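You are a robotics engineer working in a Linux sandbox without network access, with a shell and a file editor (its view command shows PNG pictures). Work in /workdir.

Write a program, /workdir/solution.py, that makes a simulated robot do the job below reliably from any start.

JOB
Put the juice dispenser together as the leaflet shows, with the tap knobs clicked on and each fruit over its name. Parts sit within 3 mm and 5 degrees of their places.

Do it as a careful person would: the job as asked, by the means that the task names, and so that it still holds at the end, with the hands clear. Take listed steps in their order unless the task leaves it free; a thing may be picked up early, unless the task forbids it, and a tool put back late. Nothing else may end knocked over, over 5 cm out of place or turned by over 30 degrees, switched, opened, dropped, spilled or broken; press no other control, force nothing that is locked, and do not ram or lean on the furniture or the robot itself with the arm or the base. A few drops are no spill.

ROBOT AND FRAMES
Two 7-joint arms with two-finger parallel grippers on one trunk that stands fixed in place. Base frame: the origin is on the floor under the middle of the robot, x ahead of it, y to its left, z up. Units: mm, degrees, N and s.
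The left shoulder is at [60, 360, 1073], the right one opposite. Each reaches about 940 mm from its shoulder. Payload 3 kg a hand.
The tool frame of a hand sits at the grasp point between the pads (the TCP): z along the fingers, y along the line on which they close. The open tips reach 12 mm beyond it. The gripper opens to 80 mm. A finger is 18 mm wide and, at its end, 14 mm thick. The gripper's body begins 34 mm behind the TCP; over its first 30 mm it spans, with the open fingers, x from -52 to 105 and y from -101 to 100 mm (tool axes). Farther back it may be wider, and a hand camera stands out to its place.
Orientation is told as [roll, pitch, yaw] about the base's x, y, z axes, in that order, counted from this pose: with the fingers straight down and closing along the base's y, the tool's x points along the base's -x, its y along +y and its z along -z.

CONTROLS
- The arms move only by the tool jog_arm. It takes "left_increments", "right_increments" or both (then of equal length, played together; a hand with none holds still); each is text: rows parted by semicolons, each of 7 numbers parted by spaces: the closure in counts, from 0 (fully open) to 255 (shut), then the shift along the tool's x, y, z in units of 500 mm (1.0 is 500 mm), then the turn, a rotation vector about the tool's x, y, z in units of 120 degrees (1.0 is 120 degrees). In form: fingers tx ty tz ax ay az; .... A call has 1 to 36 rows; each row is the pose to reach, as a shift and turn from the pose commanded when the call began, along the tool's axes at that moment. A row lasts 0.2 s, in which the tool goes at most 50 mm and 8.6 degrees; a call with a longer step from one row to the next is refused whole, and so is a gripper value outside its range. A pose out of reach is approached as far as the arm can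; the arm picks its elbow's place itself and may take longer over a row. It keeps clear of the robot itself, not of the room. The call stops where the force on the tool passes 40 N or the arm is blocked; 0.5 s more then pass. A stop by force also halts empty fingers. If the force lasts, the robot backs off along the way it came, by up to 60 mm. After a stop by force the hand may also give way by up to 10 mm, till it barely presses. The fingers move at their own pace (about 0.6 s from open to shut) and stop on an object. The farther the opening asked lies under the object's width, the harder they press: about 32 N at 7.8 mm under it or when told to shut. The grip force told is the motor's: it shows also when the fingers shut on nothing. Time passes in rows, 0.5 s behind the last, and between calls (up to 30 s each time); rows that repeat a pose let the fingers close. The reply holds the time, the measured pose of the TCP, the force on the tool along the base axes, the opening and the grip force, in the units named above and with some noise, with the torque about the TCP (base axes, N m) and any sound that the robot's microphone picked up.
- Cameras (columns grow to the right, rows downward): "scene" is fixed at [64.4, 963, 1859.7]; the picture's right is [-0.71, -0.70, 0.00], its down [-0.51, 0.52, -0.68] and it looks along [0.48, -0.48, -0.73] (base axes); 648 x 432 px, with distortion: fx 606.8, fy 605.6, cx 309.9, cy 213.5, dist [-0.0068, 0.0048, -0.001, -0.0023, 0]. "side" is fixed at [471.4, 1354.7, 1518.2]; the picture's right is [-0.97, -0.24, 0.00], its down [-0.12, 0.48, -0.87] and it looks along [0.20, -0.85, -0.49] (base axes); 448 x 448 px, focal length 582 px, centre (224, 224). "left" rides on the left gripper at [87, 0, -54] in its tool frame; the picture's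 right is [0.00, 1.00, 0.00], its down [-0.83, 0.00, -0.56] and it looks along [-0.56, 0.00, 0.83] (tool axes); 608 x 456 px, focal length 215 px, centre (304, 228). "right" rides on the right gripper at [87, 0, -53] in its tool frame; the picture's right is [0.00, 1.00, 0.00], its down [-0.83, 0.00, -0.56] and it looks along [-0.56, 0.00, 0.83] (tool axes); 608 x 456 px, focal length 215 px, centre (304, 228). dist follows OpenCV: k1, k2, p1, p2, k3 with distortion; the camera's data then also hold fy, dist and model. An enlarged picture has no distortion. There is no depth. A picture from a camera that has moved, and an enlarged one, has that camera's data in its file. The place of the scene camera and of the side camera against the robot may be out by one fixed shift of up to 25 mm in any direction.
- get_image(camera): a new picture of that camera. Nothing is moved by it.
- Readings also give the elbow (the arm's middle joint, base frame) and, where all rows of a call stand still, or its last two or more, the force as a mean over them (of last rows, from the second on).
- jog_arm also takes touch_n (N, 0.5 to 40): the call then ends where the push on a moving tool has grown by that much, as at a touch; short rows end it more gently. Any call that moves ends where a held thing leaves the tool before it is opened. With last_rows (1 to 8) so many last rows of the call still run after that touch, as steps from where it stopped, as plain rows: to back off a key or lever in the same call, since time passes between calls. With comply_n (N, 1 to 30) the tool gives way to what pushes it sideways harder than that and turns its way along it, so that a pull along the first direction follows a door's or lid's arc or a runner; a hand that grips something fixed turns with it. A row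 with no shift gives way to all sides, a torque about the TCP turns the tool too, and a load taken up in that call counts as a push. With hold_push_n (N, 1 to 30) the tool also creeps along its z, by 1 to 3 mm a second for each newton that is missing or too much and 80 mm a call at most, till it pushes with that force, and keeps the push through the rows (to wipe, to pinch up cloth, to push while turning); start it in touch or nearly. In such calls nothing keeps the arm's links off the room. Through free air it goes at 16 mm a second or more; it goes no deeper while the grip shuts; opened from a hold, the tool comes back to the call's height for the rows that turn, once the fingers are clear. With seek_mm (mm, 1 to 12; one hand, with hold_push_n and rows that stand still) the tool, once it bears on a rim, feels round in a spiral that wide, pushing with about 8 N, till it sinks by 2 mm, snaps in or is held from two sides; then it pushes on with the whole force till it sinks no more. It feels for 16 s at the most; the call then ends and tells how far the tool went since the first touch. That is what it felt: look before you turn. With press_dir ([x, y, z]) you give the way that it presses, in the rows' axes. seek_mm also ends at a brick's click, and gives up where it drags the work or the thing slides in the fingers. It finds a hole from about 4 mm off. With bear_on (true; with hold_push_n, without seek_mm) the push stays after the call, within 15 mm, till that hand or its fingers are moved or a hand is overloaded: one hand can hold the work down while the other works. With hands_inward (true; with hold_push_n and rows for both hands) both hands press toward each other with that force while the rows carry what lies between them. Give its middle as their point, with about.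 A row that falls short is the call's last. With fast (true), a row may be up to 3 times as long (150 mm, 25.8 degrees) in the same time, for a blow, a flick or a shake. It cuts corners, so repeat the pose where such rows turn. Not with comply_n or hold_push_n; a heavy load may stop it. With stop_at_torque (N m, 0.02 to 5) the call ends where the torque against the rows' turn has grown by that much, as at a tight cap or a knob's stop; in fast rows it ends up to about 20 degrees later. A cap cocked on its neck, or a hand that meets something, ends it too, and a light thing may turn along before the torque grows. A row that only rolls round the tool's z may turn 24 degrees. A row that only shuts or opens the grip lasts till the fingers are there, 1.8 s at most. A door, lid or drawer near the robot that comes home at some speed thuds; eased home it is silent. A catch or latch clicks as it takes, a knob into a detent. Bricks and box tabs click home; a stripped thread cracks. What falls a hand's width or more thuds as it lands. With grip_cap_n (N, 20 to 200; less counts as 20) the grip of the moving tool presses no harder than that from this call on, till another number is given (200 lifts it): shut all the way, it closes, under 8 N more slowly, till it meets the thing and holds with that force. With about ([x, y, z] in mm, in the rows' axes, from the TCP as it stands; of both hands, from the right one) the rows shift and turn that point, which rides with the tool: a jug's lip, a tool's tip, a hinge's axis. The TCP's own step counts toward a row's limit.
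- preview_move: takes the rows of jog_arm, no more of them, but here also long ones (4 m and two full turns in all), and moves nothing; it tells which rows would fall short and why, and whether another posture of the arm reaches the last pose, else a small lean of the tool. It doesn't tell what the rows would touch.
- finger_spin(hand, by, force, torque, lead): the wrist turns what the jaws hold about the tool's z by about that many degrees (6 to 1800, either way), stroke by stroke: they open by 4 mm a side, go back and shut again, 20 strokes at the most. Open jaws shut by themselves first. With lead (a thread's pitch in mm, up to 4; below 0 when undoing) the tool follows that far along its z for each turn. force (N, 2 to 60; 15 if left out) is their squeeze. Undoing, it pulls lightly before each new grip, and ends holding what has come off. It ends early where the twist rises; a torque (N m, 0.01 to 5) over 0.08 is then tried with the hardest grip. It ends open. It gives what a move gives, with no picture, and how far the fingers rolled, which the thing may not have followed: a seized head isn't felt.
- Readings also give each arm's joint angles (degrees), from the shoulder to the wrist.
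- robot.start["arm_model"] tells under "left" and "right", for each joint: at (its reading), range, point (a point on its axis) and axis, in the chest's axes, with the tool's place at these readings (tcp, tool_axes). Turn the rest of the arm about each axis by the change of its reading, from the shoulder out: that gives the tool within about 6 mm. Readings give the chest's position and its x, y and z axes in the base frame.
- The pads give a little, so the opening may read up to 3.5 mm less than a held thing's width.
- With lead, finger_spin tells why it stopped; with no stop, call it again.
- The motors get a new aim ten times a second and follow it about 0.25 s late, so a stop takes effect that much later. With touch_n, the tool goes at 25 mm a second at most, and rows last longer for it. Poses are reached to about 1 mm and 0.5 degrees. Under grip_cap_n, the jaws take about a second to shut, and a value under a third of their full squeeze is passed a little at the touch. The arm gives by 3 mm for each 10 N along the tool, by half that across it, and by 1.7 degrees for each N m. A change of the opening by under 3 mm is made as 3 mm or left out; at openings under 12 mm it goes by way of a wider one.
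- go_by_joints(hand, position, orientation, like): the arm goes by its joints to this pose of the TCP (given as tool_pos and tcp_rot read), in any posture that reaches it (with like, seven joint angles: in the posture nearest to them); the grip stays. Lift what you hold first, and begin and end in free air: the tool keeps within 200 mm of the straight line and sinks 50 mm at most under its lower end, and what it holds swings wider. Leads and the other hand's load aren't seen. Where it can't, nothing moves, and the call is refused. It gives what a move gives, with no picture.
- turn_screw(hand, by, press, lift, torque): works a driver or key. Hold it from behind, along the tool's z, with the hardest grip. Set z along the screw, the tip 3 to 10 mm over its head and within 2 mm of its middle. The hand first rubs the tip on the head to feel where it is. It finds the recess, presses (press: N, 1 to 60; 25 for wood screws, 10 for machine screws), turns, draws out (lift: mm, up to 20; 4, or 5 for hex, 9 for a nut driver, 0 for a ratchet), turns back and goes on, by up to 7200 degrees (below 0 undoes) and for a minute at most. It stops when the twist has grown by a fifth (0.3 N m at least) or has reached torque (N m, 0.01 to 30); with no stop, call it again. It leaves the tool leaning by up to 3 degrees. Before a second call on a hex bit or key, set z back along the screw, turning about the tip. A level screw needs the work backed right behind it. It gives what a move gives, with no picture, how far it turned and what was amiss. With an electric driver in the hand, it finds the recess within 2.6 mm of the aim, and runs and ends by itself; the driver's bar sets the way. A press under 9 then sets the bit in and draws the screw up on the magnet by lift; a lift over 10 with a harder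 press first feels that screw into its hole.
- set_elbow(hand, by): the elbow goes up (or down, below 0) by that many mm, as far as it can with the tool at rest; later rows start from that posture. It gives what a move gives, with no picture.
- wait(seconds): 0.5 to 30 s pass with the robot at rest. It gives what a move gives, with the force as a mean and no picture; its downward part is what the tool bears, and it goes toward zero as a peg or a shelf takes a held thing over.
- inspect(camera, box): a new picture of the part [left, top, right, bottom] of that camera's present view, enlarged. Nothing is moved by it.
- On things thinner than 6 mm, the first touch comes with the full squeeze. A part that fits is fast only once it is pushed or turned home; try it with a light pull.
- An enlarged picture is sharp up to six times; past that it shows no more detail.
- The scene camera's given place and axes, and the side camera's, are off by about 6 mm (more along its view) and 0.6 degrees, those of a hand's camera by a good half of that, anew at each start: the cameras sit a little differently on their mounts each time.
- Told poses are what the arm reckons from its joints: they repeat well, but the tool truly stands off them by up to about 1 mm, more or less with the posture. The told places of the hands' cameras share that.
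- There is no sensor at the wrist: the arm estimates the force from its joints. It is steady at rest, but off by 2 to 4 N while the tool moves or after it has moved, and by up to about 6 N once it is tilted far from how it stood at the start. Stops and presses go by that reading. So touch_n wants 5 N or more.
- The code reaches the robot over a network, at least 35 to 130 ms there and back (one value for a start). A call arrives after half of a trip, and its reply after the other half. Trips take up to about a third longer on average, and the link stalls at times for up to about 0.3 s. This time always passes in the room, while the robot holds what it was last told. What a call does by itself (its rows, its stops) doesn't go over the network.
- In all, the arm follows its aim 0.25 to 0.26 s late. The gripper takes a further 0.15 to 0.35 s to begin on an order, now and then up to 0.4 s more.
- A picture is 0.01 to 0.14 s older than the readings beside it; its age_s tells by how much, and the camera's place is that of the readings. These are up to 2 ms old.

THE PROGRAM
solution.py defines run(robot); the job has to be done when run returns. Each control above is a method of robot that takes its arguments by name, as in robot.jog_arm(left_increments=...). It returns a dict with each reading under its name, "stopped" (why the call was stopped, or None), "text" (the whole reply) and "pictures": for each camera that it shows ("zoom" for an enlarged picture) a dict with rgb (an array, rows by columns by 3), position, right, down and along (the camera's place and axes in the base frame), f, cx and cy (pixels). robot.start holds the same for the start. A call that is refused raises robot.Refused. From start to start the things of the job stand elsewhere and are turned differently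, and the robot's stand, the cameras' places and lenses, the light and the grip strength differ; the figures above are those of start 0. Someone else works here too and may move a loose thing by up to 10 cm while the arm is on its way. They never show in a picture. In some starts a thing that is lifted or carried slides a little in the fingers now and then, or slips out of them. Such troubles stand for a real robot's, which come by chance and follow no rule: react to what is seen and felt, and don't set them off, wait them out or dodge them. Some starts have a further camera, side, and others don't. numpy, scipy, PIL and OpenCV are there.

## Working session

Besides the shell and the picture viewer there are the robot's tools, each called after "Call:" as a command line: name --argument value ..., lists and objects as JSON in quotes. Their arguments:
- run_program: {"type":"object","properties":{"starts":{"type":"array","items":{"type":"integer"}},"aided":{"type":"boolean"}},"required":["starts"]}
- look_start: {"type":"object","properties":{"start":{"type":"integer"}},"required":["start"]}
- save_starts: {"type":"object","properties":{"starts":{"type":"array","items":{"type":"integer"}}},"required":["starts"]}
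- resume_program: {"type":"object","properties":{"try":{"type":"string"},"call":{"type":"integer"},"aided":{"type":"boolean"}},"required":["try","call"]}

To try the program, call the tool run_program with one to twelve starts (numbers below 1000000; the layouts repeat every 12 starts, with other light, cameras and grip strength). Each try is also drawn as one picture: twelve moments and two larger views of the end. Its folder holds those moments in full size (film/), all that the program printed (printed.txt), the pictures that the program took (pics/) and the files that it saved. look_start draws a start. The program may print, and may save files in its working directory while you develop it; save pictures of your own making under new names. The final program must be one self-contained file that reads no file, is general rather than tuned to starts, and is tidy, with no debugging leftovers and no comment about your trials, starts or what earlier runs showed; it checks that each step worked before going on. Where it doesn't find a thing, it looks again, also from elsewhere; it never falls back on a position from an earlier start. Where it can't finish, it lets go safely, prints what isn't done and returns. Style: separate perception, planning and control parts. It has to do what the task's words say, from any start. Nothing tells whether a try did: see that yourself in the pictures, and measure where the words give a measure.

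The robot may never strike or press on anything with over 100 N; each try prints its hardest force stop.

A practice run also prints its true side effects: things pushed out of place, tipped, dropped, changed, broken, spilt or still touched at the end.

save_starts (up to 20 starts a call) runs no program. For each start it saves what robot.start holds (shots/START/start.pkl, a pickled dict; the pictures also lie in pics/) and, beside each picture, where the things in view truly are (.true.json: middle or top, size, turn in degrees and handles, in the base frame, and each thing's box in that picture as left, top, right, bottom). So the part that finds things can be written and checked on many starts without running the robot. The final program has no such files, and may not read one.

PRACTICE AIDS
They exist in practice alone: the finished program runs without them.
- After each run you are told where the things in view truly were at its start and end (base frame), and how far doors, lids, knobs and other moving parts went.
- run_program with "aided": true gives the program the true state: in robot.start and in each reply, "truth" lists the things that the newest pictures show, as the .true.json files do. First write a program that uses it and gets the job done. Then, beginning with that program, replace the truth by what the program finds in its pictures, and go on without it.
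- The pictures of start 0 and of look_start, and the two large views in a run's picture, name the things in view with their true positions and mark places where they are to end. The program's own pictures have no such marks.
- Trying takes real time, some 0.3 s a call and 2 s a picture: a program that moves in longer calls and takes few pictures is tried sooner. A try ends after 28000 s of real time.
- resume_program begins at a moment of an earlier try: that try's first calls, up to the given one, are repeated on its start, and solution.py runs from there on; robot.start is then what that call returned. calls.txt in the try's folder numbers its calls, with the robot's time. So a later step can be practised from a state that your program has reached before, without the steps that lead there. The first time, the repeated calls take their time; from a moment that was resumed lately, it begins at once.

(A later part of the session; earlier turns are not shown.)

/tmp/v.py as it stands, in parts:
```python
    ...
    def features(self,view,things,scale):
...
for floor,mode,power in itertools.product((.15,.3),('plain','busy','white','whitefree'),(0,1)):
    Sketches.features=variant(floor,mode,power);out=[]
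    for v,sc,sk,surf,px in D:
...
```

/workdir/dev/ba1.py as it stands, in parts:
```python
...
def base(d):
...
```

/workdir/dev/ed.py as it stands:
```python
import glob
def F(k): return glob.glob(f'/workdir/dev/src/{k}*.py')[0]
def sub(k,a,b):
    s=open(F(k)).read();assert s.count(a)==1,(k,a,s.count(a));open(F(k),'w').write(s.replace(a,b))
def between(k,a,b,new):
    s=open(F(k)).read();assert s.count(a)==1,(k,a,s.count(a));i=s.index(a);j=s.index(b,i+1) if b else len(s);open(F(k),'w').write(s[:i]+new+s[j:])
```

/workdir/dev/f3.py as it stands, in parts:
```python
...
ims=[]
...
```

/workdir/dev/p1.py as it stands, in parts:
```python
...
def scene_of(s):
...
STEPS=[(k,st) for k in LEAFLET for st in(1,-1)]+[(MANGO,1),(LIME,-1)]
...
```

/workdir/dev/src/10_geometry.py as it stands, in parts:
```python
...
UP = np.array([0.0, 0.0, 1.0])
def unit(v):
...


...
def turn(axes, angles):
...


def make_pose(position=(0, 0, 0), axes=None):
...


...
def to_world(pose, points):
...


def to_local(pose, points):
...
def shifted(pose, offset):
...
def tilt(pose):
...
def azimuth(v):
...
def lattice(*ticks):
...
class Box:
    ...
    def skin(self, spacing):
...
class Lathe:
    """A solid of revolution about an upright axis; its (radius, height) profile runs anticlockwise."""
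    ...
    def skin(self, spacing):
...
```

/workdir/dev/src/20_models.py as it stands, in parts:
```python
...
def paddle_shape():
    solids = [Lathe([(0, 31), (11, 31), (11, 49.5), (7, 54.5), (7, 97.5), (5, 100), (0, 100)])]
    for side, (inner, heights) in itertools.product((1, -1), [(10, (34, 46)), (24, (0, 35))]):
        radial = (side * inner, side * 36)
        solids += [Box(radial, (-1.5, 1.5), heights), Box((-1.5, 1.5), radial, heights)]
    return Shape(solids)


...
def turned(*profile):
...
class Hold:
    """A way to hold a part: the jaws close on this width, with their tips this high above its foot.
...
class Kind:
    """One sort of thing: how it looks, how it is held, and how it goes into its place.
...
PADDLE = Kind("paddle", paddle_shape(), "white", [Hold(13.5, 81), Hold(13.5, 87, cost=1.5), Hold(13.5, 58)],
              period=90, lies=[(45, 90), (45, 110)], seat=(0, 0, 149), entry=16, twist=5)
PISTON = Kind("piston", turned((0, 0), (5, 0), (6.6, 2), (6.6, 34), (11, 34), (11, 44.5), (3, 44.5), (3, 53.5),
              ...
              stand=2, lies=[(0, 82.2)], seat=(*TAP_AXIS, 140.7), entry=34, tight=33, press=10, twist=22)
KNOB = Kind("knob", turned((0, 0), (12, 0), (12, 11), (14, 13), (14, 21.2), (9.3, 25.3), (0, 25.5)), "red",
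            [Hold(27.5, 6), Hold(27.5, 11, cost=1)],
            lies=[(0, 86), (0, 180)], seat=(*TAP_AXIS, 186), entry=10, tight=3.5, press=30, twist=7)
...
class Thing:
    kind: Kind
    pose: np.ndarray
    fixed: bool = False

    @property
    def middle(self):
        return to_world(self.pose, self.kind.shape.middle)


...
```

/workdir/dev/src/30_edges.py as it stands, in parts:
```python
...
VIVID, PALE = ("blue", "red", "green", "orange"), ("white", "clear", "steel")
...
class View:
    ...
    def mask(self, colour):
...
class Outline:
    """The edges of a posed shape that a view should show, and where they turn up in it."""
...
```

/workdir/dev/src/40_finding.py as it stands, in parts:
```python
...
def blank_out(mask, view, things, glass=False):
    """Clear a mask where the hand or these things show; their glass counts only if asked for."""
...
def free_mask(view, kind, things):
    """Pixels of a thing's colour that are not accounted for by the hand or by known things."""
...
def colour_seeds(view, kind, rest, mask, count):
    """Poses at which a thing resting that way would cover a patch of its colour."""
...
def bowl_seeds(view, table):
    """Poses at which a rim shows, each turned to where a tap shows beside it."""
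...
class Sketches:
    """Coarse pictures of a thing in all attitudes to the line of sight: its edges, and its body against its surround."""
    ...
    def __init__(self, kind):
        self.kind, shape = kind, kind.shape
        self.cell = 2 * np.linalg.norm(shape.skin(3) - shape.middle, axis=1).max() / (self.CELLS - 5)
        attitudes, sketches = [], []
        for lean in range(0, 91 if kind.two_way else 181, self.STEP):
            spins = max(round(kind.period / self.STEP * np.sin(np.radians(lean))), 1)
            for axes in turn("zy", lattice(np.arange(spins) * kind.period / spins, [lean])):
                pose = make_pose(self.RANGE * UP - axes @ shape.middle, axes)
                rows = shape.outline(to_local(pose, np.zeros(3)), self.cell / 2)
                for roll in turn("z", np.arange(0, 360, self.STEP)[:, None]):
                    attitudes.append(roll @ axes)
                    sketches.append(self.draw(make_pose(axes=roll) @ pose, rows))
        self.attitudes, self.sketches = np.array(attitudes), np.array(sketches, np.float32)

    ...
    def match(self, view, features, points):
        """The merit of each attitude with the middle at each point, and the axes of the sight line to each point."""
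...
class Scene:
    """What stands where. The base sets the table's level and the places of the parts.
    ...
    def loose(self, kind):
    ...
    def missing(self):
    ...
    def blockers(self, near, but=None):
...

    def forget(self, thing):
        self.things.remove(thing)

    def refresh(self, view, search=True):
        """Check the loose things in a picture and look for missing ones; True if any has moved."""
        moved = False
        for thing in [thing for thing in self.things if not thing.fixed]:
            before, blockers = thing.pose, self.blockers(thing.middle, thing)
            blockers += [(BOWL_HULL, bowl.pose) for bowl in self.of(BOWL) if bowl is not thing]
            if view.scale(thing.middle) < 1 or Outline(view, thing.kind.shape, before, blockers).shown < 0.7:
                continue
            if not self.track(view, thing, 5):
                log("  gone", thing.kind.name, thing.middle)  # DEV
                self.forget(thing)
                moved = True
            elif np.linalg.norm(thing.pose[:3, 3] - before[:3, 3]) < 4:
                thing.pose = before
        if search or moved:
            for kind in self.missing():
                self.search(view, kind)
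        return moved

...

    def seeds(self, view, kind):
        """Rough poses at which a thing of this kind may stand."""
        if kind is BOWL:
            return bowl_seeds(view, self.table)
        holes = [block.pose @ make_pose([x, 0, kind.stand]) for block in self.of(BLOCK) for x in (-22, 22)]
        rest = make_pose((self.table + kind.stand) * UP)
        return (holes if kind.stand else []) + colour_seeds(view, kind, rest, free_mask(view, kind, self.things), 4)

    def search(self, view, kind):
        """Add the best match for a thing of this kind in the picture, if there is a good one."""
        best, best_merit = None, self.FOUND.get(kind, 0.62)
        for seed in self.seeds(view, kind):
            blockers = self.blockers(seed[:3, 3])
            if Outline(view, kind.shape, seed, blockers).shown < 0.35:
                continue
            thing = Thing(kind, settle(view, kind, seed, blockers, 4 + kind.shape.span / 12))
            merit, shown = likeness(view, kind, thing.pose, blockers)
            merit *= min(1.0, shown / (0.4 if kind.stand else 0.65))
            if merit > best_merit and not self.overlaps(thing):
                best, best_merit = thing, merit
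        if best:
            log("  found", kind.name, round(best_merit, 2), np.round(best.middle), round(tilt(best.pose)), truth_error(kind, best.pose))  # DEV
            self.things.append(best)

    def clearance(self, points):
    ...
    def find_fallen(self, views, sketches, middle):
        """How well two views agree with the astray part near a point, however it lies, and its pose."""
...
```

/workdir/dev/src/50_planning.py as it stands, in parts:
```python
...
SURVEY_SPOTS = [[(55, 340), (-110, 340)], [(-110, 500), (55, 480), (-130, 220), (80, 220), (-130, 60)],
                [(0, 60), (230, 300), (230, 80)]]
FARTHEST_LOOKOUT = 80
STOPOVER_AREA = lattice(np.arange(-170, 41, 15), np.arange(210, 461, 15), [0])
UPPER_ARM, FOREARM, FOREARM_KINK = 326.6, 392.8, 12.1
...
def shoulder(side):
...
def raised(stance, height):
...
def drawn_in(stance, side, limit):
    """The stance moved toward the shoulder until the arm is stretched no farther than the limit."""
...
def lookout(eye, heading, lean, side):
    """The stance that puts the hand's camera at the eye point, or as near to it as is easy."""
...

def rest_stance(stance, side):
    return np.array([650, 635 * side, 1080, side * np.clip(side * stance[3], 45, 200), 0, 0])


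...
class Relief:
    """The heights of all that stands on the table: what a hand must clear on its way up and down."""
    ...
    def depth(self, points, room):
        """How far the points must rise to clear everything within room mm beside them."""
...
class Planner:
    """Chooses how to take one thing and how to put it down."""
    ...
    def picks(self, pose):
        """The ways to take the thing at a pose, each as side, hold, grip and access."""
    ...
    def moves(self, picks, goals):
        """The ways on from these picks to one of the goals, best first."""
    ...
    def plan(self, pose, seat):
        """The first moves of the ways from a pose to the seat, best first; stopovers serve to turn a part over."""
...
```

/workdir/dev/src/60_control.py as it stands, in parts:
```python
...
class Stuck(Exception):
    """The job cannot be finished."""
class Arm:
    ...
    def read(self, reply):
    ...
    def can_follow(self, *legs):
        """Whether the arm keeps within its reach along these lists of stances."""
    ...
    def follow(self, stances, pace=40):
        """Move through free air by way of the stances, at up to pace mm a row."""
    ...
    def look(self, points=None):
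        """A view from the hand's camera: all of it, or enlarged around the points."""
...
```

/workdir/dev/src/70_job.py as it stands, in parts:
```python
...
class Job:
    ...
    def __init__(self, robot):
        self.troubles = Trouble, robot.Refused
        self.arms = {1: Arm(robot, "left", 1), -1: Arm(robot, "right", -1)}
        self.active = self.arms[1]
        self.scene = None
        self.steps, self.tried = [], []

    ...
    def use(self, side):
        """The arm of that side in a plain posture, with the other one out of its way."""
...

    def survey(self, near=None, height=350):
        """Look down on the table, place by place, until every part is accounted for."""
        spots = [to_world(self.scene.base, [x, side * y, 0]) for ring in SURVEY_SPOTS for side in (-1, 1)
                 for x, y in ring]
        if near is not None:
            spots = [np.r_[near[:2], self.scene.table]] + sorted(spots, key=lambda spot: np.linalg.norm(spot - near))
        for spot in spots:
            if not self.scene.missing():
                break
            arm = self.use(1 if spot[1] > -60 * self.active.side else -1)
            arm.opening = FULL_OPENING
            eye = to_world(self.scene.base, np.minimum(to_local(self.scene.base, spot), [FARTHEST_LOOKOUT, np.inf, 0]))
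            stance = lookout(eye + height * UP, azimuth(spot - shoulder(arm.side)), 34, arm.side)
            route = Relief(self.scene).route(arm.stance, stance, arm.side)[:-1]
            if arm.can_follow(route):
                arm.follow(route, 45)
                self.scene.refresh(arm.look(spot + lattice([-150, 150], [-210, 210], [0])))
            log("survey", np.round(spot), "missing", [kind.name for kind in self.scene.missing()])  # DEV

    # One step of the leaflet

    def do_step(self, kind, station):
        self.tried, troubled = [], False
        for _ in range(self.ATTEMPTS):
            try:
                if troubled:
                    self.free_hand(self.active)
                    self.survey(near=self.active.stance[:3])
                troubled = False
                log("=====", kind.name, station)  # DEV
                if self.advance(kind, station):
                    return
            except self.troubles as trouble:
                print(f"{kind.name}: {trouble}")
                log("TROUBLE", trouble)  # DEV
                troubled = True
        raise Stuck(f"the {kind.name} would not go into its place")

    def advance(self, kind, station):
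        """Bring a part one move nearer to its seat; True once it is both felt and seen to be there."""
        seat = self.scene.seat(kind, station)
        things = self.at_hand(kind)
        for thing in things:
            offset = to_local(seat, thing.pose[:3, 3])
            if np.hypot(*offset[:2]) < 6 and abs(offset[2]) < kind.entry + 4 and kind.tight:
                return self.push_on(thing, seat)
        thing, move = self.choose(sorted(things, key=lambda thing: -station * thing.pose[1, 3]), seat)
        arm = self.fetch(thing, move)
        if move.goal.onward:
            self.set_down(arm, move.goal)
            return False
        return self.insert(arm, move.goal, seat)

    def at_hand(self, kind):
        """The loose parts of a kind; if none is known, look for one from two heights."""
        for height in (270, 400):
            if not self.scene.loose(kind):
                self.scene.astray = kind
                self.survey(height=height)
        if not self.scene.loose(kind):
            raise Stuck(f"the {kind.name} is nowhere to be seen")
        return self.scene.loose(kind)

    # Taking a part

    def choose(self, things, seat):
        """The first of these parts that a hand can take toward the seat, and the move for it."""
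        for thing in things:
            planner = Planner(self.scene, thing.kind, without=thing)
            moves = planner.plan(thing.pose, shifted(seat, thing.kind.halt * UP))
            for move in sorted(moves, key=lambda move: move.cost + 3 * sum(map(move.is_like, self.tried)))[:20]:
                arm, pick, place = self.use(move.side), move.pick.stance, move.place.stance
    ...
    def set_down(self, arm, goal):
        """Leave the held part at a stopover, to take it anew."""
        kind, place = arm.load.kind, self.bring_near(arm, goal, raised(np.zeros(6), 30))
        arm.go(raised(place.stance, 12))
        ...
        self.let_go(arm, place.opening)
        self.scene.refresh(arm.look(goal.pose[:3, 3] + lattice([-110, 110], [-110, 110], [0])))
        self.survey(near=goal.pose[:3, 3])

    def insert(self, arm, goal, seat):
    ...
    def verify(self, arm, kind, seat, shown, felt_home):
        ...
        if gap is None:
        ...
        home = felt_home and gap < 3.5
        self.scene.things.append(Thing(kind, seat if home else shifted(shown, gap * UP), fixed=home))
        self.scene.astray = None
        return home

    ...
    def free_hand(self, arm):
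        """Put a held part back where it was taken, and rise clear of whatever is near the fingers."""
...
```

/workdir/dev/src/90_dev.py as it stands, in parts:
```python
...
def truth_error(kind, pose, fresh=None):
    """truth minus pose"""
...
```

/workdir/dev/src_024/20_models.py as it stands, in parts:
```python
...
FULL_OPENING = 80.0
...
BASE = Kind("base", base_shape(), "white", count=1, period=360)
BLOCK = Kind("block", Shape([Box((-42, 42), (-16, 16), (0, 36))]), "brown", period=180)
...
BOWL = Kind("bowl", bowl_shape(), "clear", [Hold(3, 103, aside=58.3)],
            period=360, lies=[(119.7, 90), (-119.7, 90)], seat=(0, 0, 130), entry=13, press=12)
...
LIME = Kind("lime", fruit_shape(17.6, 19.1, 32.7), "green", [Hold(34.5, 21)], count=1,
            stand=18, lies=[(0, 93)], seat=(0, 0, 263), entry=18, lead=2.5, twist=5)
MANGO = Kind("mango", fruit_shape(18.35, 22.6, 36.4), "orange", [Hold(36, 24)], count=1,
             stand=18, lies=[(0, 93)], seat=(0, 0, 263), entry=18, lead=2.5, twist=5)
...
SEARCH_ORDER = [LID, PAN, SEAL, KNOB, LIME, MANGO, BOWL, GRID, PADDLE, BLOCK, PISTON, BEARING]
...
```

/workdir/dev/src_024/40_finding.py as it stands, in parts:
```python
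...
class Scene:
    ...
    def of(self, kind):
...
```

```bash
cd /workdir && python3 - <<'E'
exec(open('dev/ed.py').read())
between('40','    def features(self','    def match(self','''    def features(self, view, things, scale):
        """Edge directions that no known thing accounts for, and the sought colour, as one image.

        A pale thing stands out by its white where there are such edges, or where nothing known stands.
        """
        grain, blur = blank_out(view.grain.copy(), view, []), 0.75 * self.cell * scale
        for thing in things:
            outline = Outline(view, thing.kind.shape, thing.pose, [(BASE.shape, things[0].pose)])
            strokes = outline.pixels[:, None] + outline.normals[:, None, ::-1] * [[4, -4], [-4, 4]]
            cv2.polylines(grain, strokes.round().astype(np.int32), False, (0, 0), int(3 + 2 * scale))
        if self.kind.colour in PALE:
            busy = np.minimum(4 * cv2.GaussianBlur(np.linalg.norm(grain, axis=2), (0, 0), blur), 2)
            colour = view.mask("white") * np.maximum(busy, blank_out(np.full_like(busy, 0.7), view, things, glass=True))
        else:
            colour = blank_out(view.mask(self.kind.colour), view, [thing for thing in things if thing.kind is self.kind])
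        grain = cv2.GaussianBlur(grain, (0, 0), blur)
        return np.dstack([grain / (np.linalg.norm(grain, axis=2, keepdims=True) + 0.2), colour])

''')
E
sed -i 's/^for floor,mode,power in .*/for floor,mode,power in [(0,0,0)]:/; s/Sketches.features=variant(floor,mode,power);//' /tmp/v.py; python3 /tmp/v.py;  python3 dev/f3.py 12:seal:49:51 12:piston:83:85 17:piston:106:108 21:piston:208:210 12:lid:92:94 17:knob:115:117 16:bearing:58:60 14:bowl:64:66 19:pan:24:26 19:seal:41:43 21:bearing:47:49 21:lime:223:225 17:lid:124:126
```

```text
0 0 0 0(0.5/0.49) 1(0.44/0.55) 0(0.52/0.48) 0(0.41/0.41) 0(0.48/0.46) 0(0.36/0.24) 0(0.73/0.28) 0(0.3/0.18)
12:seal:49:51 [0.79, 0.0, 0.0] ([641.0, -63.0, 768.0], 90) (array([640., -63., 768.]), 90) 7s
12:piston:83:85 [0.0, 0.0, 0.0, 0.0] ([666.0, 278.0, 768.0], 93) False 9s
17:piston:106:108 [0.0, 0.45, 0.0, 0.0] None (array([671., -58., 758.]), 77) 10s
21:piston:208:210 [0.47, 0.0, 0.0, 0.0] None (array([667., -73., 755.]), 81) 9s
12:lid:92:94 [0.0, 0.0, 0.0, 0.0] ([774.0, 180.0, 1008.0], 7) False 12s
17:knob:115:117 [0.0, 0.0, 0.0] None False 5s
16:bearing:58:60 [0.88, 0.0, 0.0, 0.0] ([765.0, 216.0, 748.0], 0) (array([764., 217., 748.]), 178) 7s
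14:bowl:64:66 [0.0, 0.0] ([921.0, -335.0, 797.0], 90) False 7s
19:pan:24:26 [0.86, 0.0, 0.55, 0.0] ([635.0, 103.0, 763.0], 0) (array([636., 103., 763.]), 2) 7s
19:seal:41:43 [0.8, 0.0] ([770.0, 405.0, 767.0], 90) (array([771., 406., 767.]), 90) 5s
21:bearing:47:49 [0.9, 0.7, 0.0, 0.0] ([764.0, 231.0, 878.0], 0) (array([764., 231., 877.]), 180) 7s
21:lime:223:225 [0.89] None (array([772., 122., 895.]), 6) 3s
17:lid:124:126 [0.91, 0.0, 0.0, 0.0] ([869.0, 304.0, 781.0], 31) (array([869., 303., 779.]), 30) 12s
```

View /tmp/m.png

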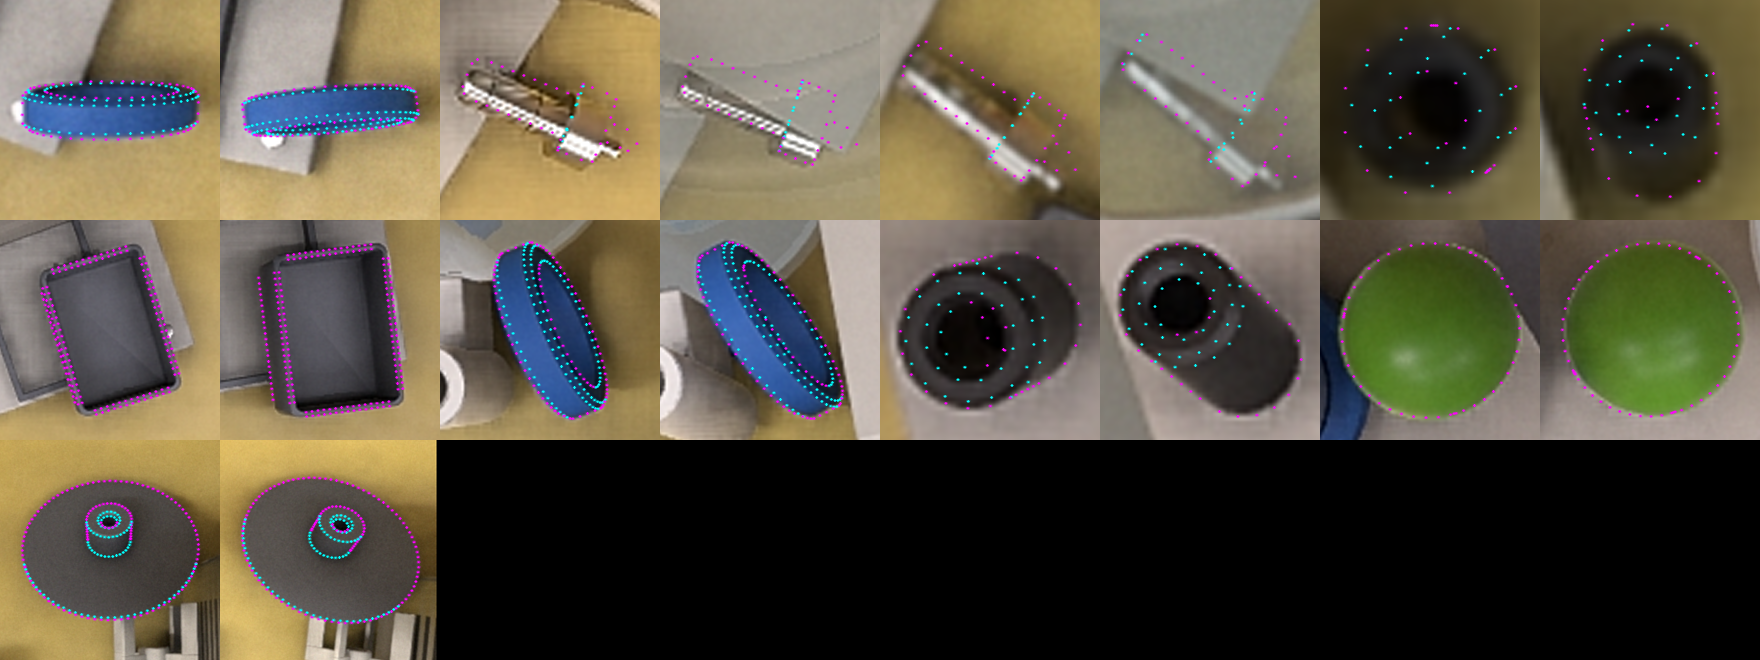

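```bash
cd /workdir && python3 - <<'E'
exec(open('dev/ed.py').read())
sub('40','for lean in range(0, 91 if kind.two_way else 181, self.STEP):','for lean in range(90 if kind.two_way else 0, 181, self.STEP):')
sub('20','''    fixed: bool = False
''','''    fixed: bool = False
    fallen: bool = False
''')
sub('40','''    def forget(self, thing):
        self.things.remove(thing)
''','''    def forget(self, thing):
        self.things.remove(thing)
        if thing.fallen:
            self.astray = thing.kind

    def regain(self, thing):
        self.things.append(thing)
        self.astray = None
''')
sub('50','''def rest_stance(''','''def viewpoints(base, spot):
    """Three points high over a spot, on its side away from the dispenser."""
    x, y, _ = to_local(base, spot)
    away = base[:3, :3] @ unit(np.array([x - 75, y - np.clip(y, -110, 110), 0]))
    return [spot + SEARCH_HEIGHT * UP + reach * turn("z", angle) @ away for reach, angle in ((40, 0), (150, 55), (150, -55))]


def rest_stance(''')
sub('50','FARTHEST_LOOKOUT = 80\n','FARTHEST_LOOKOUT, SEARCH_HEIGHT = 80, 440\n')
between('70','    def survey(self','    # One step of the leaflet','''    def spots(self, near):
        """The places on the table to look at, beginning near a point if one is given."""
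        spots = [to_world(self.scene.base, [x, side * y, 0]) for ring in SURVEY_SPOTS for side in (-1, 1)
                 for x, y in ring]
        if near is None:
            return spots
        return [np.r_[near[:2], self.scene.table]] + sorted(spots, key=lambda spot: np.linalg.norm(spot - near))

    def overlook(self, spot, eye):
        """Bring the handier camera to a point over a spot and check what it shows; give the view, or None."""
        arm = self.use(1 if spot[1] > -60 * self.active.side else -1)
        arm.opening = FULL_OPENING
        eye = to_world(self.scene.base, np.minimum(to_local(self.scene.base, eye), [FARTHEST_LOOKOUT, np.inf, np.inf]))
        stance = lookout(eye, azimuth(spot - shoulder(arm.side)), 34, arm.side)
        if self.scene.astray and arm.stance[2] < stance[2] - 20:
            arm.follow([drawn_in(raised(arm.stance, stance[2] - arm.stance[2]), arm.side, 700)])
        route = Relief(self.scene).route(arm.stance, stance, arm.side)[:-1]
        if not arm.can_follow(route):
            return None
        arm.follow(route + route[-1:], 45)
        view = arm.look(spot + lattice([-150, 150], [-210, 210], [0]))
        self.scene.refresh(view)
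        log("overlook", np.round(spot), "missing", [kind.name for kind in self.scene.missing()])  # DEV
        return view

    def survey(self, near=None, height=350):
        """Look down on the table, place by place, until every part is accounted for."""
        for spot in self.spots(near):
            if self.scene.missing():
                self.overlook(spot, spot + height * UP)

    def recover(self, near):
        """Find the astray part, however it lies: what is suspected from one viewpoint is checked from the next."""
        scene, kind = self.scene, self.scene.astray
        sketches, box = Sketches(kind), lattice(*[[-1, 1]] * 3) * (15 + kind.shape.span / 2)
        suspects, finds, demand = [], [], scene.FOUND.get(kind, 0.62) + 0.1
        for spot, eye in [(spot, eye) for spot in self.spots(near) for eye in viewpoints(scene.base, spot)]:
            view = self.overlook(spot, eye)
            if view is None:
                continue
            for point, first in suspects:
                merit, pose = scene.find_fallen([first, self.active.look(point + box)], sketches, point)
                if merit:
                    doubts = sum(np.linalg.norm(pose[:3, 3] - place) < 8 for place in self.found_at)
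                    finds.append((merit - 0.1 * doubts, pose))
            merit, pose = max(finds, key=lambda find: find[0], default=(0, None))
            if merit > demand:
                log("  found", kind.name, round(merit, 2), np.round(to_world(pose, kind.shape.middle)), round(tilt(pose)), truth_error(kind, pose))  # DEV
                self.found_at.append(pose[:3, 3])
                return scene.regain(Thing(kind, pose, fallen=True))
            demand = max(demand - 0.025, 0.3)
            surface = Relief(scene).surface(spot, 1.3 * sketches.cell, kind.shape.span / 2)
            points = sketches.suspects(view, surface, scene.things, 4)
            suspects = [(point, self.active.look(point + box)) for point in points]
        raise Stuck(f"the {kind.name} is nowhere to be seen")

    def take_stock(self):
        """Free the hand and find whatever is not accounted for."""
        self.free_hand(self.active)
        near = self.active.stance[:3]
        if self.scene.astray:
            self.recover(near)
        self.survey(near)

''')
between('70','    def do_step(self','    def advance(','''    def do_step(self, kind, station):
        self.tried, self.found_at = [], []
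        for attempt in range(self.ATTEMPTS):
            try:
                if attempt:
                    self.take_stock()
                log("=====", kind.name, station)  # DEV
                if self.advance(kind, station):
                    return
            except self.troubles as trouble:
                print(f"{kind.name}: {trouble}")
                log("TROUBLE", trouble)  # DEV
        raise Stuck(f"the {kind.name} would not go into its place")

''')
sub('70','self.steps, self.tried = [], []','self.steps, self.tried, self.found_at = [], [], []')
sub('70','if np.hypot(*offset[:2]) < 6 and abs(offset[2]) < kind.entry + 4 and kind.tight:','if kind.tight and np.hypot(*offset[:2]) < 6 and abs(offset[2]) < kind.entry + 4 and tilt(thing.pose) < 10:')
between('70','    def at_hand(self','    # Taking a part','''    def at_hand(self, kind):
        """The loose parts of a kind; if none is known, look for one more closely, and then for a toppled one."""
        if not self.scene.loose(kind):
            self.survey(height=270)
        if not self.scene.loose(kind):
            self.scene.astray = kind
            self.recover(None)
        return self.scene.loose(kind)

''')
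sub('70','''        self.scene.refresh(arm.look(goal.pose[:3, 3] + lattice([-110, 110], [-110, 110], [0])))
        self.survey(near=goal.pose[:3, 3])
''','')
sub('70','''        self.scene.things.append(Thing(kind, seat if home else shifted(shown, gap * UP), fixed=home))
        self.scene.astray = None
''','''        self.scene.regain(Thing(kind, seat if home else shifted(shown, gap * UP), fixed=home))
''')
E
sed -n '/def free_hand/,$p' dev/src/70_job.py | head -14; cat dev/p1.py
```

```text
    def free_hand(self, arm):
        """Put a held part back where it was taken, and rise clear of whatever is near the fingers."""
        if arm.load:
            origin = arm.load.origin
            self.travel(arm, raised(origin, 45))
            arm.go(raised(origin, 40))
            arm.lower(origin[2] - 1)
        elif self.scene is None or Relief(self.scene).depth(to_world(arm.pose, hand_points(20)), 24) < -60:
            return
        self.let_go(arm, min(max(arm.width + 12, arm.opening), FULL_OPENING))


def run(robot):
    robot = Recorder(robot)  # DEV
exec(open('/workdir/dev/rv.py').read())
LAY=pickle.load(open('/workdir/dev/layouts.pkl','rb'))
def scene_of(s):
    T=LAY[s] if s in LAY else LAY[s+12]
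    sc=Scene(T[0][1]);sc.things=[Thing(KN[n],p.copy(),f) for n,p,f in T];return sc
STEPS=[(k,st) for k in LEAFLET for st in(1,-1)]+[(MANGO,1),(LIME,-1)]
def show(m,kind): return f"arm {m.side} pick {m.pick.stance[3:5].round()} place {m.place.stance[3:5].round()} hold {kind.holds.index(m.hold)} cost {m.cost:.1f} ({m.pick.cost:.1f}+{m.place.cost:.1f}+{m.goal.onward:.1f}) tilt {tilt(m.goal.pose):.0f}"
if sys.argv[0].endswith('p1.py'):
  for s in map(int,sys.argv[1:]):
    sc=scene_of(s);print('start',s);t0=time.time()
    for kind,st in STEPS:
        t=time.time();L=[t for t in sc.of(kind) if not t.fixed];seat=sc.seat(kind,st)
        th=max(L,key=lambda t:st*t.pose[1,3]);P=Planner(sc,kind,th);M=P.plan(th.pose,shifted(seat,kind.halt*UP));sc.things.remove(th)
        if M:
            m=M[0];R=P.relief.route(raised(m.pick.stance,42 if kind.stand else 20),raised(m.place.stance,kind.entry-kind.halt+22),m.side,Load(kind,m.hold,m.grip,None))
            h=max(kind.shape.heights(tool_pose(r)@m.grip).min() for r in R)-sc.table
            if m.cost>6 or kind in SLIDING: print(' ',kind.name.ljust(9),st,show(m,kind),'high %.0f'%h,'%.1fs'%(time.time()-t))
        else: print(kind.name,st,'NONE')
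        sc.things.append(Thing(kind,seat,True))
    print('  total %.0fs'%(time.time()-t0))
```

```bash
cd /workdir && python3 - <<'E'
exec(open('dev/ed.py').read())
sub('70','''    def take_stock(self):
        """Free the hand and find whatever is not accounted for."""
        self.free_hand(self.active)
''','''    def take_stock(self):
        """Find whatever is not accounted for."""
''')
sub('70','''        self.tried, self.found_at = [], []
        for attempt in range(self.ATTEMPTS):
            try:
                if attempt:
                    self.take_stock()
''','''        self.tried, self.found_at, troubled = [], [], False
        for attempt in range(self.ATTEMPTS):
            try:
                if troubled:
                    self.free_hand(self.active)
                troubled = False
                if attempt:
                    self.take_stock()
''')
sub('70','''                log("TROUBLE", trouble)  # DEV
''','''                log("TROUBLE", trouble)  # DEV
                troubled = True
''')
between('40','    def seeds(self, view, kind):','            blockers = self.blockers(seed','''    def holes(self, kind):
        """The poses at which a part of this kind can stand in a block."""
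        return [block.pose @ make_pose([x, 0, kind.stand]) for block in self.of(BLOCK) for x in (-22, 22) if kind.stand]

    def seeds(self, view, kind):
        """Rough poses at which a thing of this kind may stand."""
        if kind is BOWL:
            return bowl_seeds(view, self.table)
        rest = make_pose((self.table + kind.stand) * UP)
        return self.holes(kind) + colour_seeds(view, kind, rest, free_mask(view, kind, self.things), 4)

    def search(self, view, kind, seeds):
        """The thing of this kind that shows best near one of the seeds, if one shows well."""
        best, best_merit = None, self.FOUND.get(kind, 0.62)
        for seed in seeds:
''')
sub('40','''round(tilt(best.pose)), truth_error(kind, best.pose))  # DEV
            self.things.append(best)
''','''round(tilt(best.pose)), truth_error(kind, best.pose))  # DEV
        return best
''')
sub('40','''        if best:
            log("  found"''','''        if best:  # DEV
            log("  found"''')
sub('40','''        if search or moved:
            for kind in self.missing():
                self.search(view, kind)
''','''        for kind in self.missing() if search or moved else ():
            thing = self.search(view, kind, self.seeds(view, kind))
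            if thing:
                self.things.append(thing)
''')
sub('70','''                continue
            for point, first in suspects:''','''                continue
            standing = scene.search(view, kind, scene.holes(kind))
            if standing:
                return scene.regain(standing)
            for point, first in suspects:''')
E
sed -i 's/SLIDING/AT_WALL/' dev/p1.py; grep -n "found knob\|  # 1[3-5]" runs/025_start14/log.txt | sed -n 1,40p | awk '{printf "%s ", $0; if (NR%4==0) print ""}' | sed 's/  */ /g' | cut -c1-200;  python3 dev/rv.py 025_start14 134 135 138 142 146 148 raw
```

```text
31: 41 found knob 0.96 [ 705. -198. 753.] 0 36: 54 # 13 42: 60 # 14 47: 60 found knob 0.91 [709. 203. 753.] 0 
55: 75 # 15 202: 359 found knob 0.88 [619. 226. 753.] 0 756: 1433 # 130 761: 1438 # 131 
768: 1453 # 132 772: 1456 # 133 777: 1460 # 134 778: 1460 found knob 0.94 [799. 248. 754.] 86 
782: 1482 # 135 786: 1486 # 136 790: 1498 # 137 795: 1506 # 138 
796: 1506 found knob 0.63 [610. 237. 753.] 180 799: 1530 # 139 801: 1533 # 140 804: 1544 # 141 
808: 1544 found knob 0.65 [611. 236. 753.] 0 812: 1554 # 142 814: 1556 # 143 817: 1562 # 144 
822: 1565 # 145 826: 1565 found knob 0.66 [613. 236. 753.] 0 830: 1575 # 146 832: 1577 # 147 
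838: 1600 # 148 840: 1604 # 149 846: 1621 # 150 849: 1625 # 151 
855: 1648 # 152 857: 1651 # 153 861: 1661 # 154 866: 1663 # 155 
871: 1663 # 156 874: 1682 # 157 878: 1682 found knob 0.65 [607. 231. 753.] 0 882: 1692 # 158 
```

View /tmp/m.png

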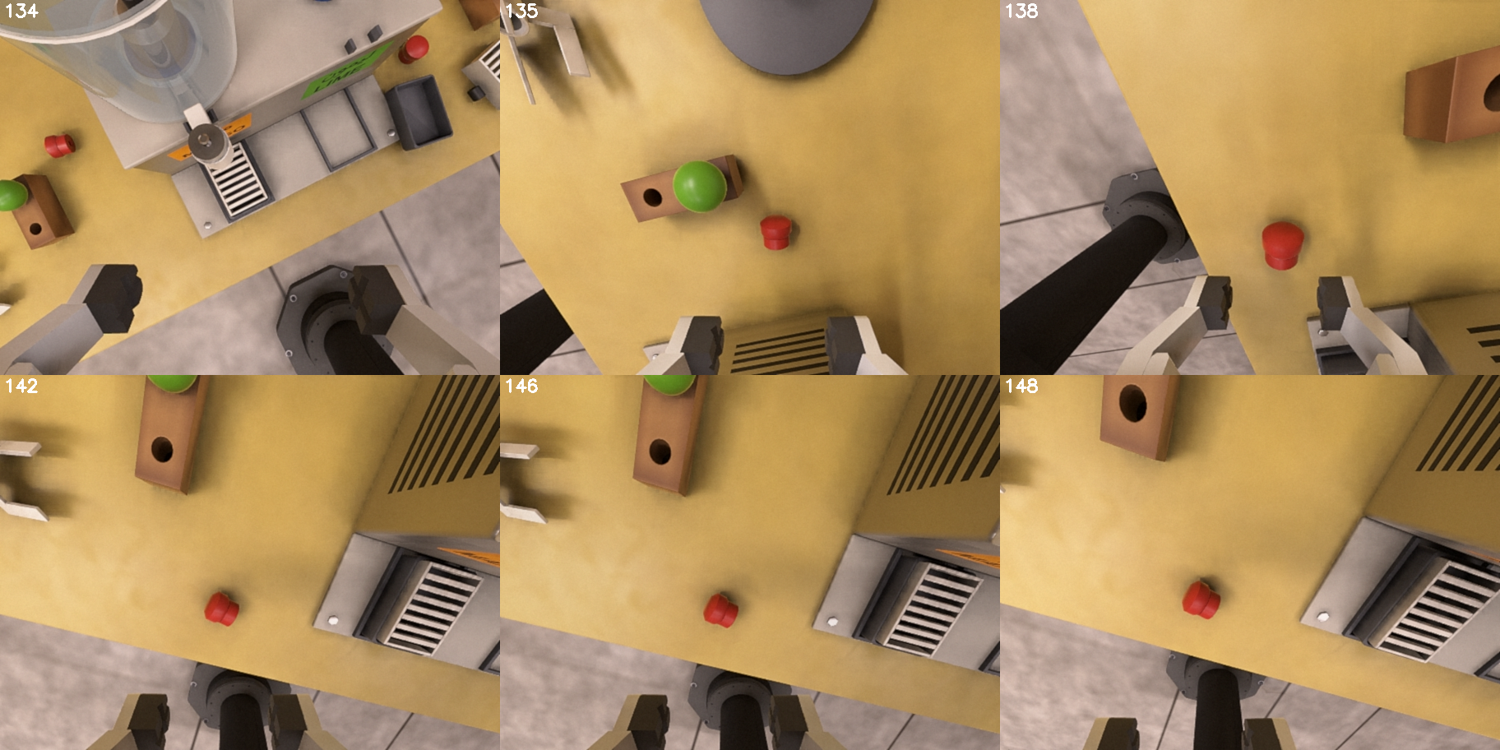

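```bash
cd /workdir && python3 - <<'E'
exec(open('dev/ed.py').read())
sub('20','''KNOB = Kind("knob", turned((0, 0), (12, 0), (12, 11), (14, 13), (14, 21.2), (9.3, 25.3), (0, 25.5)), "red",
            [Hold(27.5, 6), Hold(27.5, 11, cost=1)],''','''KNOB = Kind("knob", turned((0, 11), (3.2, 11), (3.2, 0), (12, 0), (12, 11), (14, 13), (14, 21.2), (9.3, 25.3),
                           (0, 25.5)), "red", [Hold(27.5, 6), Hold(27.5, 11, cost=1)],''')
sub('20','''Lathe([(0, 31), (11, 31),''','''Lathe([(0, 48), (7.3, 48), (7.3, 31), (11, 31),''')
sub('20','lies=[(45, 90), (45, 110)]','lies=[(45, 110)]')
E
cat > dev/p3.py <<'E'
exec(open('/workdir/dev/p1.py').read())
def upto(s,kind,st):
    sc=scene_of(s)
    for k,t in STEPS:
        th=max([x for x in sc.of(k) if not x.fixed],key=lambda x:t*x.pose[1,3]);sc.things.remove(th)
        if (k,t)==(kind,st): return sc,th
        sc.things.append(Thing(k,sc.seat(k,t),True))
def case(kind,seed):
    rng=np.random.default_rng(seed)
    s=rng.integers(12);st=1 if kind is MANGO else -1 if kind is LIME else rng.choice([1,-1]);sc,th=upto(s,kind,st);R=Relief(sc);seat=sc.seat(kind,st)
    rests=kind.rests+[r for r in kind.rests if 20<tilt(r)<160]*2;rest=rests[rng.integers(len(rests))]
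    while 1:
        p=th.middle+(seat[:3,3]-th.middle)*rng.random()+rng.normal(0,50,3);p[2]=sc.table
        pose=make_pose(p,turn('z',rng.uniform(0,360)))@rest
        if R.depth(to_world(pose,kind.shape.skin(3)),1)<1 and to_local(sc.base,p)[0]>-225: break
    T=Thing(kind,pose);sc.things.append(T);return sc,T,seat
if sys.argv[0].endswith('p3.py'):
 N=int(sys.argv[1])
 for name in sys.argv[2:]:
  if name=='full': continue
  kind=[k for k in SEARCH_ORDER if k.name.endswith(name)][0];t=time.time();bad=[];moves=[]
  for i in range(N):
    sc,T,seat=case(kind,i);P=Planner(sc,kind,T)
    if not P.picks(T.pose):
        e=Scene(sc.base);e.things=[]
        bad.append(f"{i}:{'crowd' if Planner(e,kind).picks(T.pose) else 'reach'}{np.round(to_local(sc.base,T.middle)[:2]).astype(int).tolist()}t{tilt(T.pose):.0f}a{azimuth(T.pose[:3,2]):.0f}")
    elif 'full' in sys.argv:
        M=P.plan(T.pose,shifted(seat,kind.halt*UP))
        if not M: bad.append(f"{i}:noplan{np.round(to_local(sc.base,T.middle)[:2]).astype(int).tolist()}t{tilt(T.pose):.0f}a{azimuth(T.pose[:3,2]):.0f}")
        else: moves.append(round(M[0].cost))
  print(name,len(bad),'/',N,*bad,sorted(moves),'%.0fs'%(time.time()-t),flush=True)
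E
(python3 dev/p3.py 50 bearing knob piston seal > /tmp/a.txt &  python3 dev/p3.py 50 mango paddle bowl lid > /tmp/b.txt; wait); cat /tmp/a.txt /tmp/b.txt
```

```text
bearing 23 / 50 0:crowd[-91, -381]t90a-142 4:reach[31, -164]t90a-71 5:crowd[45, -309]t0a0 6:crowd[-111, -244]t90a-115 7:crowd[-64, -156]t90a2 9:crowd[-38, -381]t90a114 10:crowd[17, -161]t90a122 11:crowd[-57, 219]t90a-176 16:crowd[-57, -374]t90a-45 19:crowd[16, 295]t90a157 23:crowd[-63, -353]t90a126 26:crowd[-109, 479]t90a-132 29:crowd[-73, 271]t90a-138 30:crowd[-109, 307]t90a118 31:crowd[-88, -175]t90a18 35:crowd[30, 162]t90a163 36:crowd[-15, 174]t90a-167 38:crowd[-26, 195]t90a-59 42:crowd[-40, -187]t90a-26 44:crowd[-40, 366]t90a59 45:crowd[-80, -160]t90a-58 46:crowd[-51, -446]t0a0 48:crowd[-30, 260]t90a31 [] 74s
knob 20 / 50 4:crowd[-152, -157]t86a172 6:crowd[-57, -165]t180a-8 7:crowd[-119, -161]t86a-2 8:crowd[-29, 210]t86a93 9:reach[58, -167]t86a114 10:crowd[-85, -168]t86a52 15:crowd[-79, -161]t86a89 20:crowd[-52, 204]t86a36 21:crowd[-60, -196]t86a69 22:crowd[-98, 280]t86a-53 27:crowd[-127, -167]t86a4 28:crowd[-107, -175]t86a-24 35:crowd[-49, 166]t86a58 39:crowd[-113, -232]t86a54 41:crowd[-46, -247]t86a-176 42:crowd[-44, -185]t86a-86 44:crowd[-21, 178]t86a59 45:crowd[-136, -183]t86a133 46:crowd[-45, -228]t86a-133 49:crowd[-33, 187]t86a7 [] 69s
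piston 23 / 50 5:crowd[-27, -213]t82a84 6:crowd[-51, -249]t82a-8 9:reach[64, -262]t82a114 10:crowd[-40, -240]t82a102 12:crowd[-57, 235]t82a169 13:crowd[-28, -250]t82a-174 16:crowd[-13, -192]t82a-45 20:crowd[-126, 175]t82a-67 21:crowd[-77, -238]t82a-118 28:crowd[38, -188]t82a124 29:crowd[-88, 187]t82a142 30:crowd[-91, 241]t82a-35 32:crowd[-37, 262]t82a-147 33:crowd[12, 192]t82a18 34:crowd[-19, 246]t82a-150 35:crowd[-130, 168]t82a-12 37:crowd[-31, -241]t82a-7 39:crowd[-109, -332]t82a54 41:crowd[-42, -343]t82a-176 42:crowd[-43, -203]t82a-86 44:crowd[-18, 251]t82a59 45:crowd[-97, -186]t82a-68 48:crowd[-8, 193]t82a-148 [] 55s
seal 3 / 50 29:crowd[49, 333]t0a0 34:crowd[105, 132]t0a0 45:crowd[-2, -179]t0a0 [] 84s
mango 26 / 50 0:crowd[19, -198]t93a-31 1:crowd[22, -258]t93a-52 2:crowd[25, -220]t93a-158 3:crowd[7, -244]t93a156 6:crowd[-139, -183]t93a119 8:crowd[57, -251]t93a-32 9:crowd[-96, -164]t93a-30 13:crowd[12, -174]t93a151 14:crowd[-99, -217]t93a-26 16:crowd[-88, -181]t93a139 18:crowd[24, -196]t93a140 19:crowd[6, -173]t93a-137 22:crowd[-80, -261]t93a-4 23:crowd[-9, -179]t93a-53 31:crowd[-4, -227]t93a-147 32:crowd[-1, -184]t93a-141 34:reach[126, 48]t93a-76 35:crowd[104, 64]t93a10 36:crowd[-24, -167]t93a-176 38:crowd[24, -204]t93a14 39:reach[80, -278]t93a-85 43:crowd[17, -206]t93a175 44:crowd[-68, -225]t93a-16 46:crowd[-30, -239]t93a31 48:crowd[-76, -254]t93a-34 49:reach[115, -14]t93a-155 [] 48s
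paddle 12 / 50 6:crowd[27, -244]t110a-41 7:crowd[-86, -337]t110a-2 9:reach[116, -81]t110a-105 10:crowd[-51, -247]t110a-153 15:crowd[-14, -260]t110a-33 16:crowd[-19, -370]t110a108 19:crowd[3, 252]t110a157 29:crowd[-35, 249]t110a142 35:crowd[13, 257]t110a58 38:crowd[-138, 193]t110a-135 47:reach[70, -210]t110a-20 48:crowd[48, 239]t110a-148 [] 56s
bowl 44 / 50 0:crowd[71, -206]t90a175 1:reach[77, -294]t90a-165 3:reach[123, 224]t90a159 4:reach[53, -223]t90a84 6:reach[118, -271]t90a-17 7:reach[95, -268]t90a-43 8:crowd[77, 263]t90a-99 9:reach[177, -198]t90a114 10:crowd[41, -245]t90a-84 11:crowd[67, 262]t90a-118 12:reach[68, 228]t90a-180 13:reach[83, -191]t90a-174 14:reach[155, -137]t90a82 15:crowd[116, -226]t90a-92 16:crowd[75, -235]t90a-97 18:reach[102, 285]t90a-95 19:crowd[116, 277]t90a-100 20:reach[101, 260]t90a25 21:crowd[131, -240]t90a128 22:reach[72, 239]t90a152 23:crowd[124, -258]t90a-165 24:reach[36, 223]t90a-76 25:reach[122, 205]t90a-30 27:reach[75, -254]t90a3 28:crowd[100, -230]t90a-176 29:crowd[157, 160]t90a-155 30:reach[97, 251]t90a-83 31:reach[100, -257]t90a-6 32:reach[124, 200]t90a23 33:reach[85, 242]t90a52 35:reach[122, 218]t90a-56 36:reach[76, 247]t90a65 37:reach[95, -244]t90a83 38:reach[119, 263]t90a-12 39:crowd[55, -222]t90a-82 41:crowd[69, -286]t90a-176 42:crowd[92, -232]t90a128 43:crowd[72, -212]t90a-84 44:reach[88, 213]t90a59 45:reach[107, -229]t90a-90 46:reach[74, -253]t90a-133 47:crowd[105, -188]t90a-177 48:reach[162, 207]t90a-63 49:crowd[146, 273]t90a-169 [] 69s
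lid 5 / 50 4:reach[141, -201]t0a0 16:crowd[130, -222]t0a0 22:reach[191, 470]t0a0 28:crowd[101, -234]t0a0 29:reach[200, 332]t0a0 [] 83s
```

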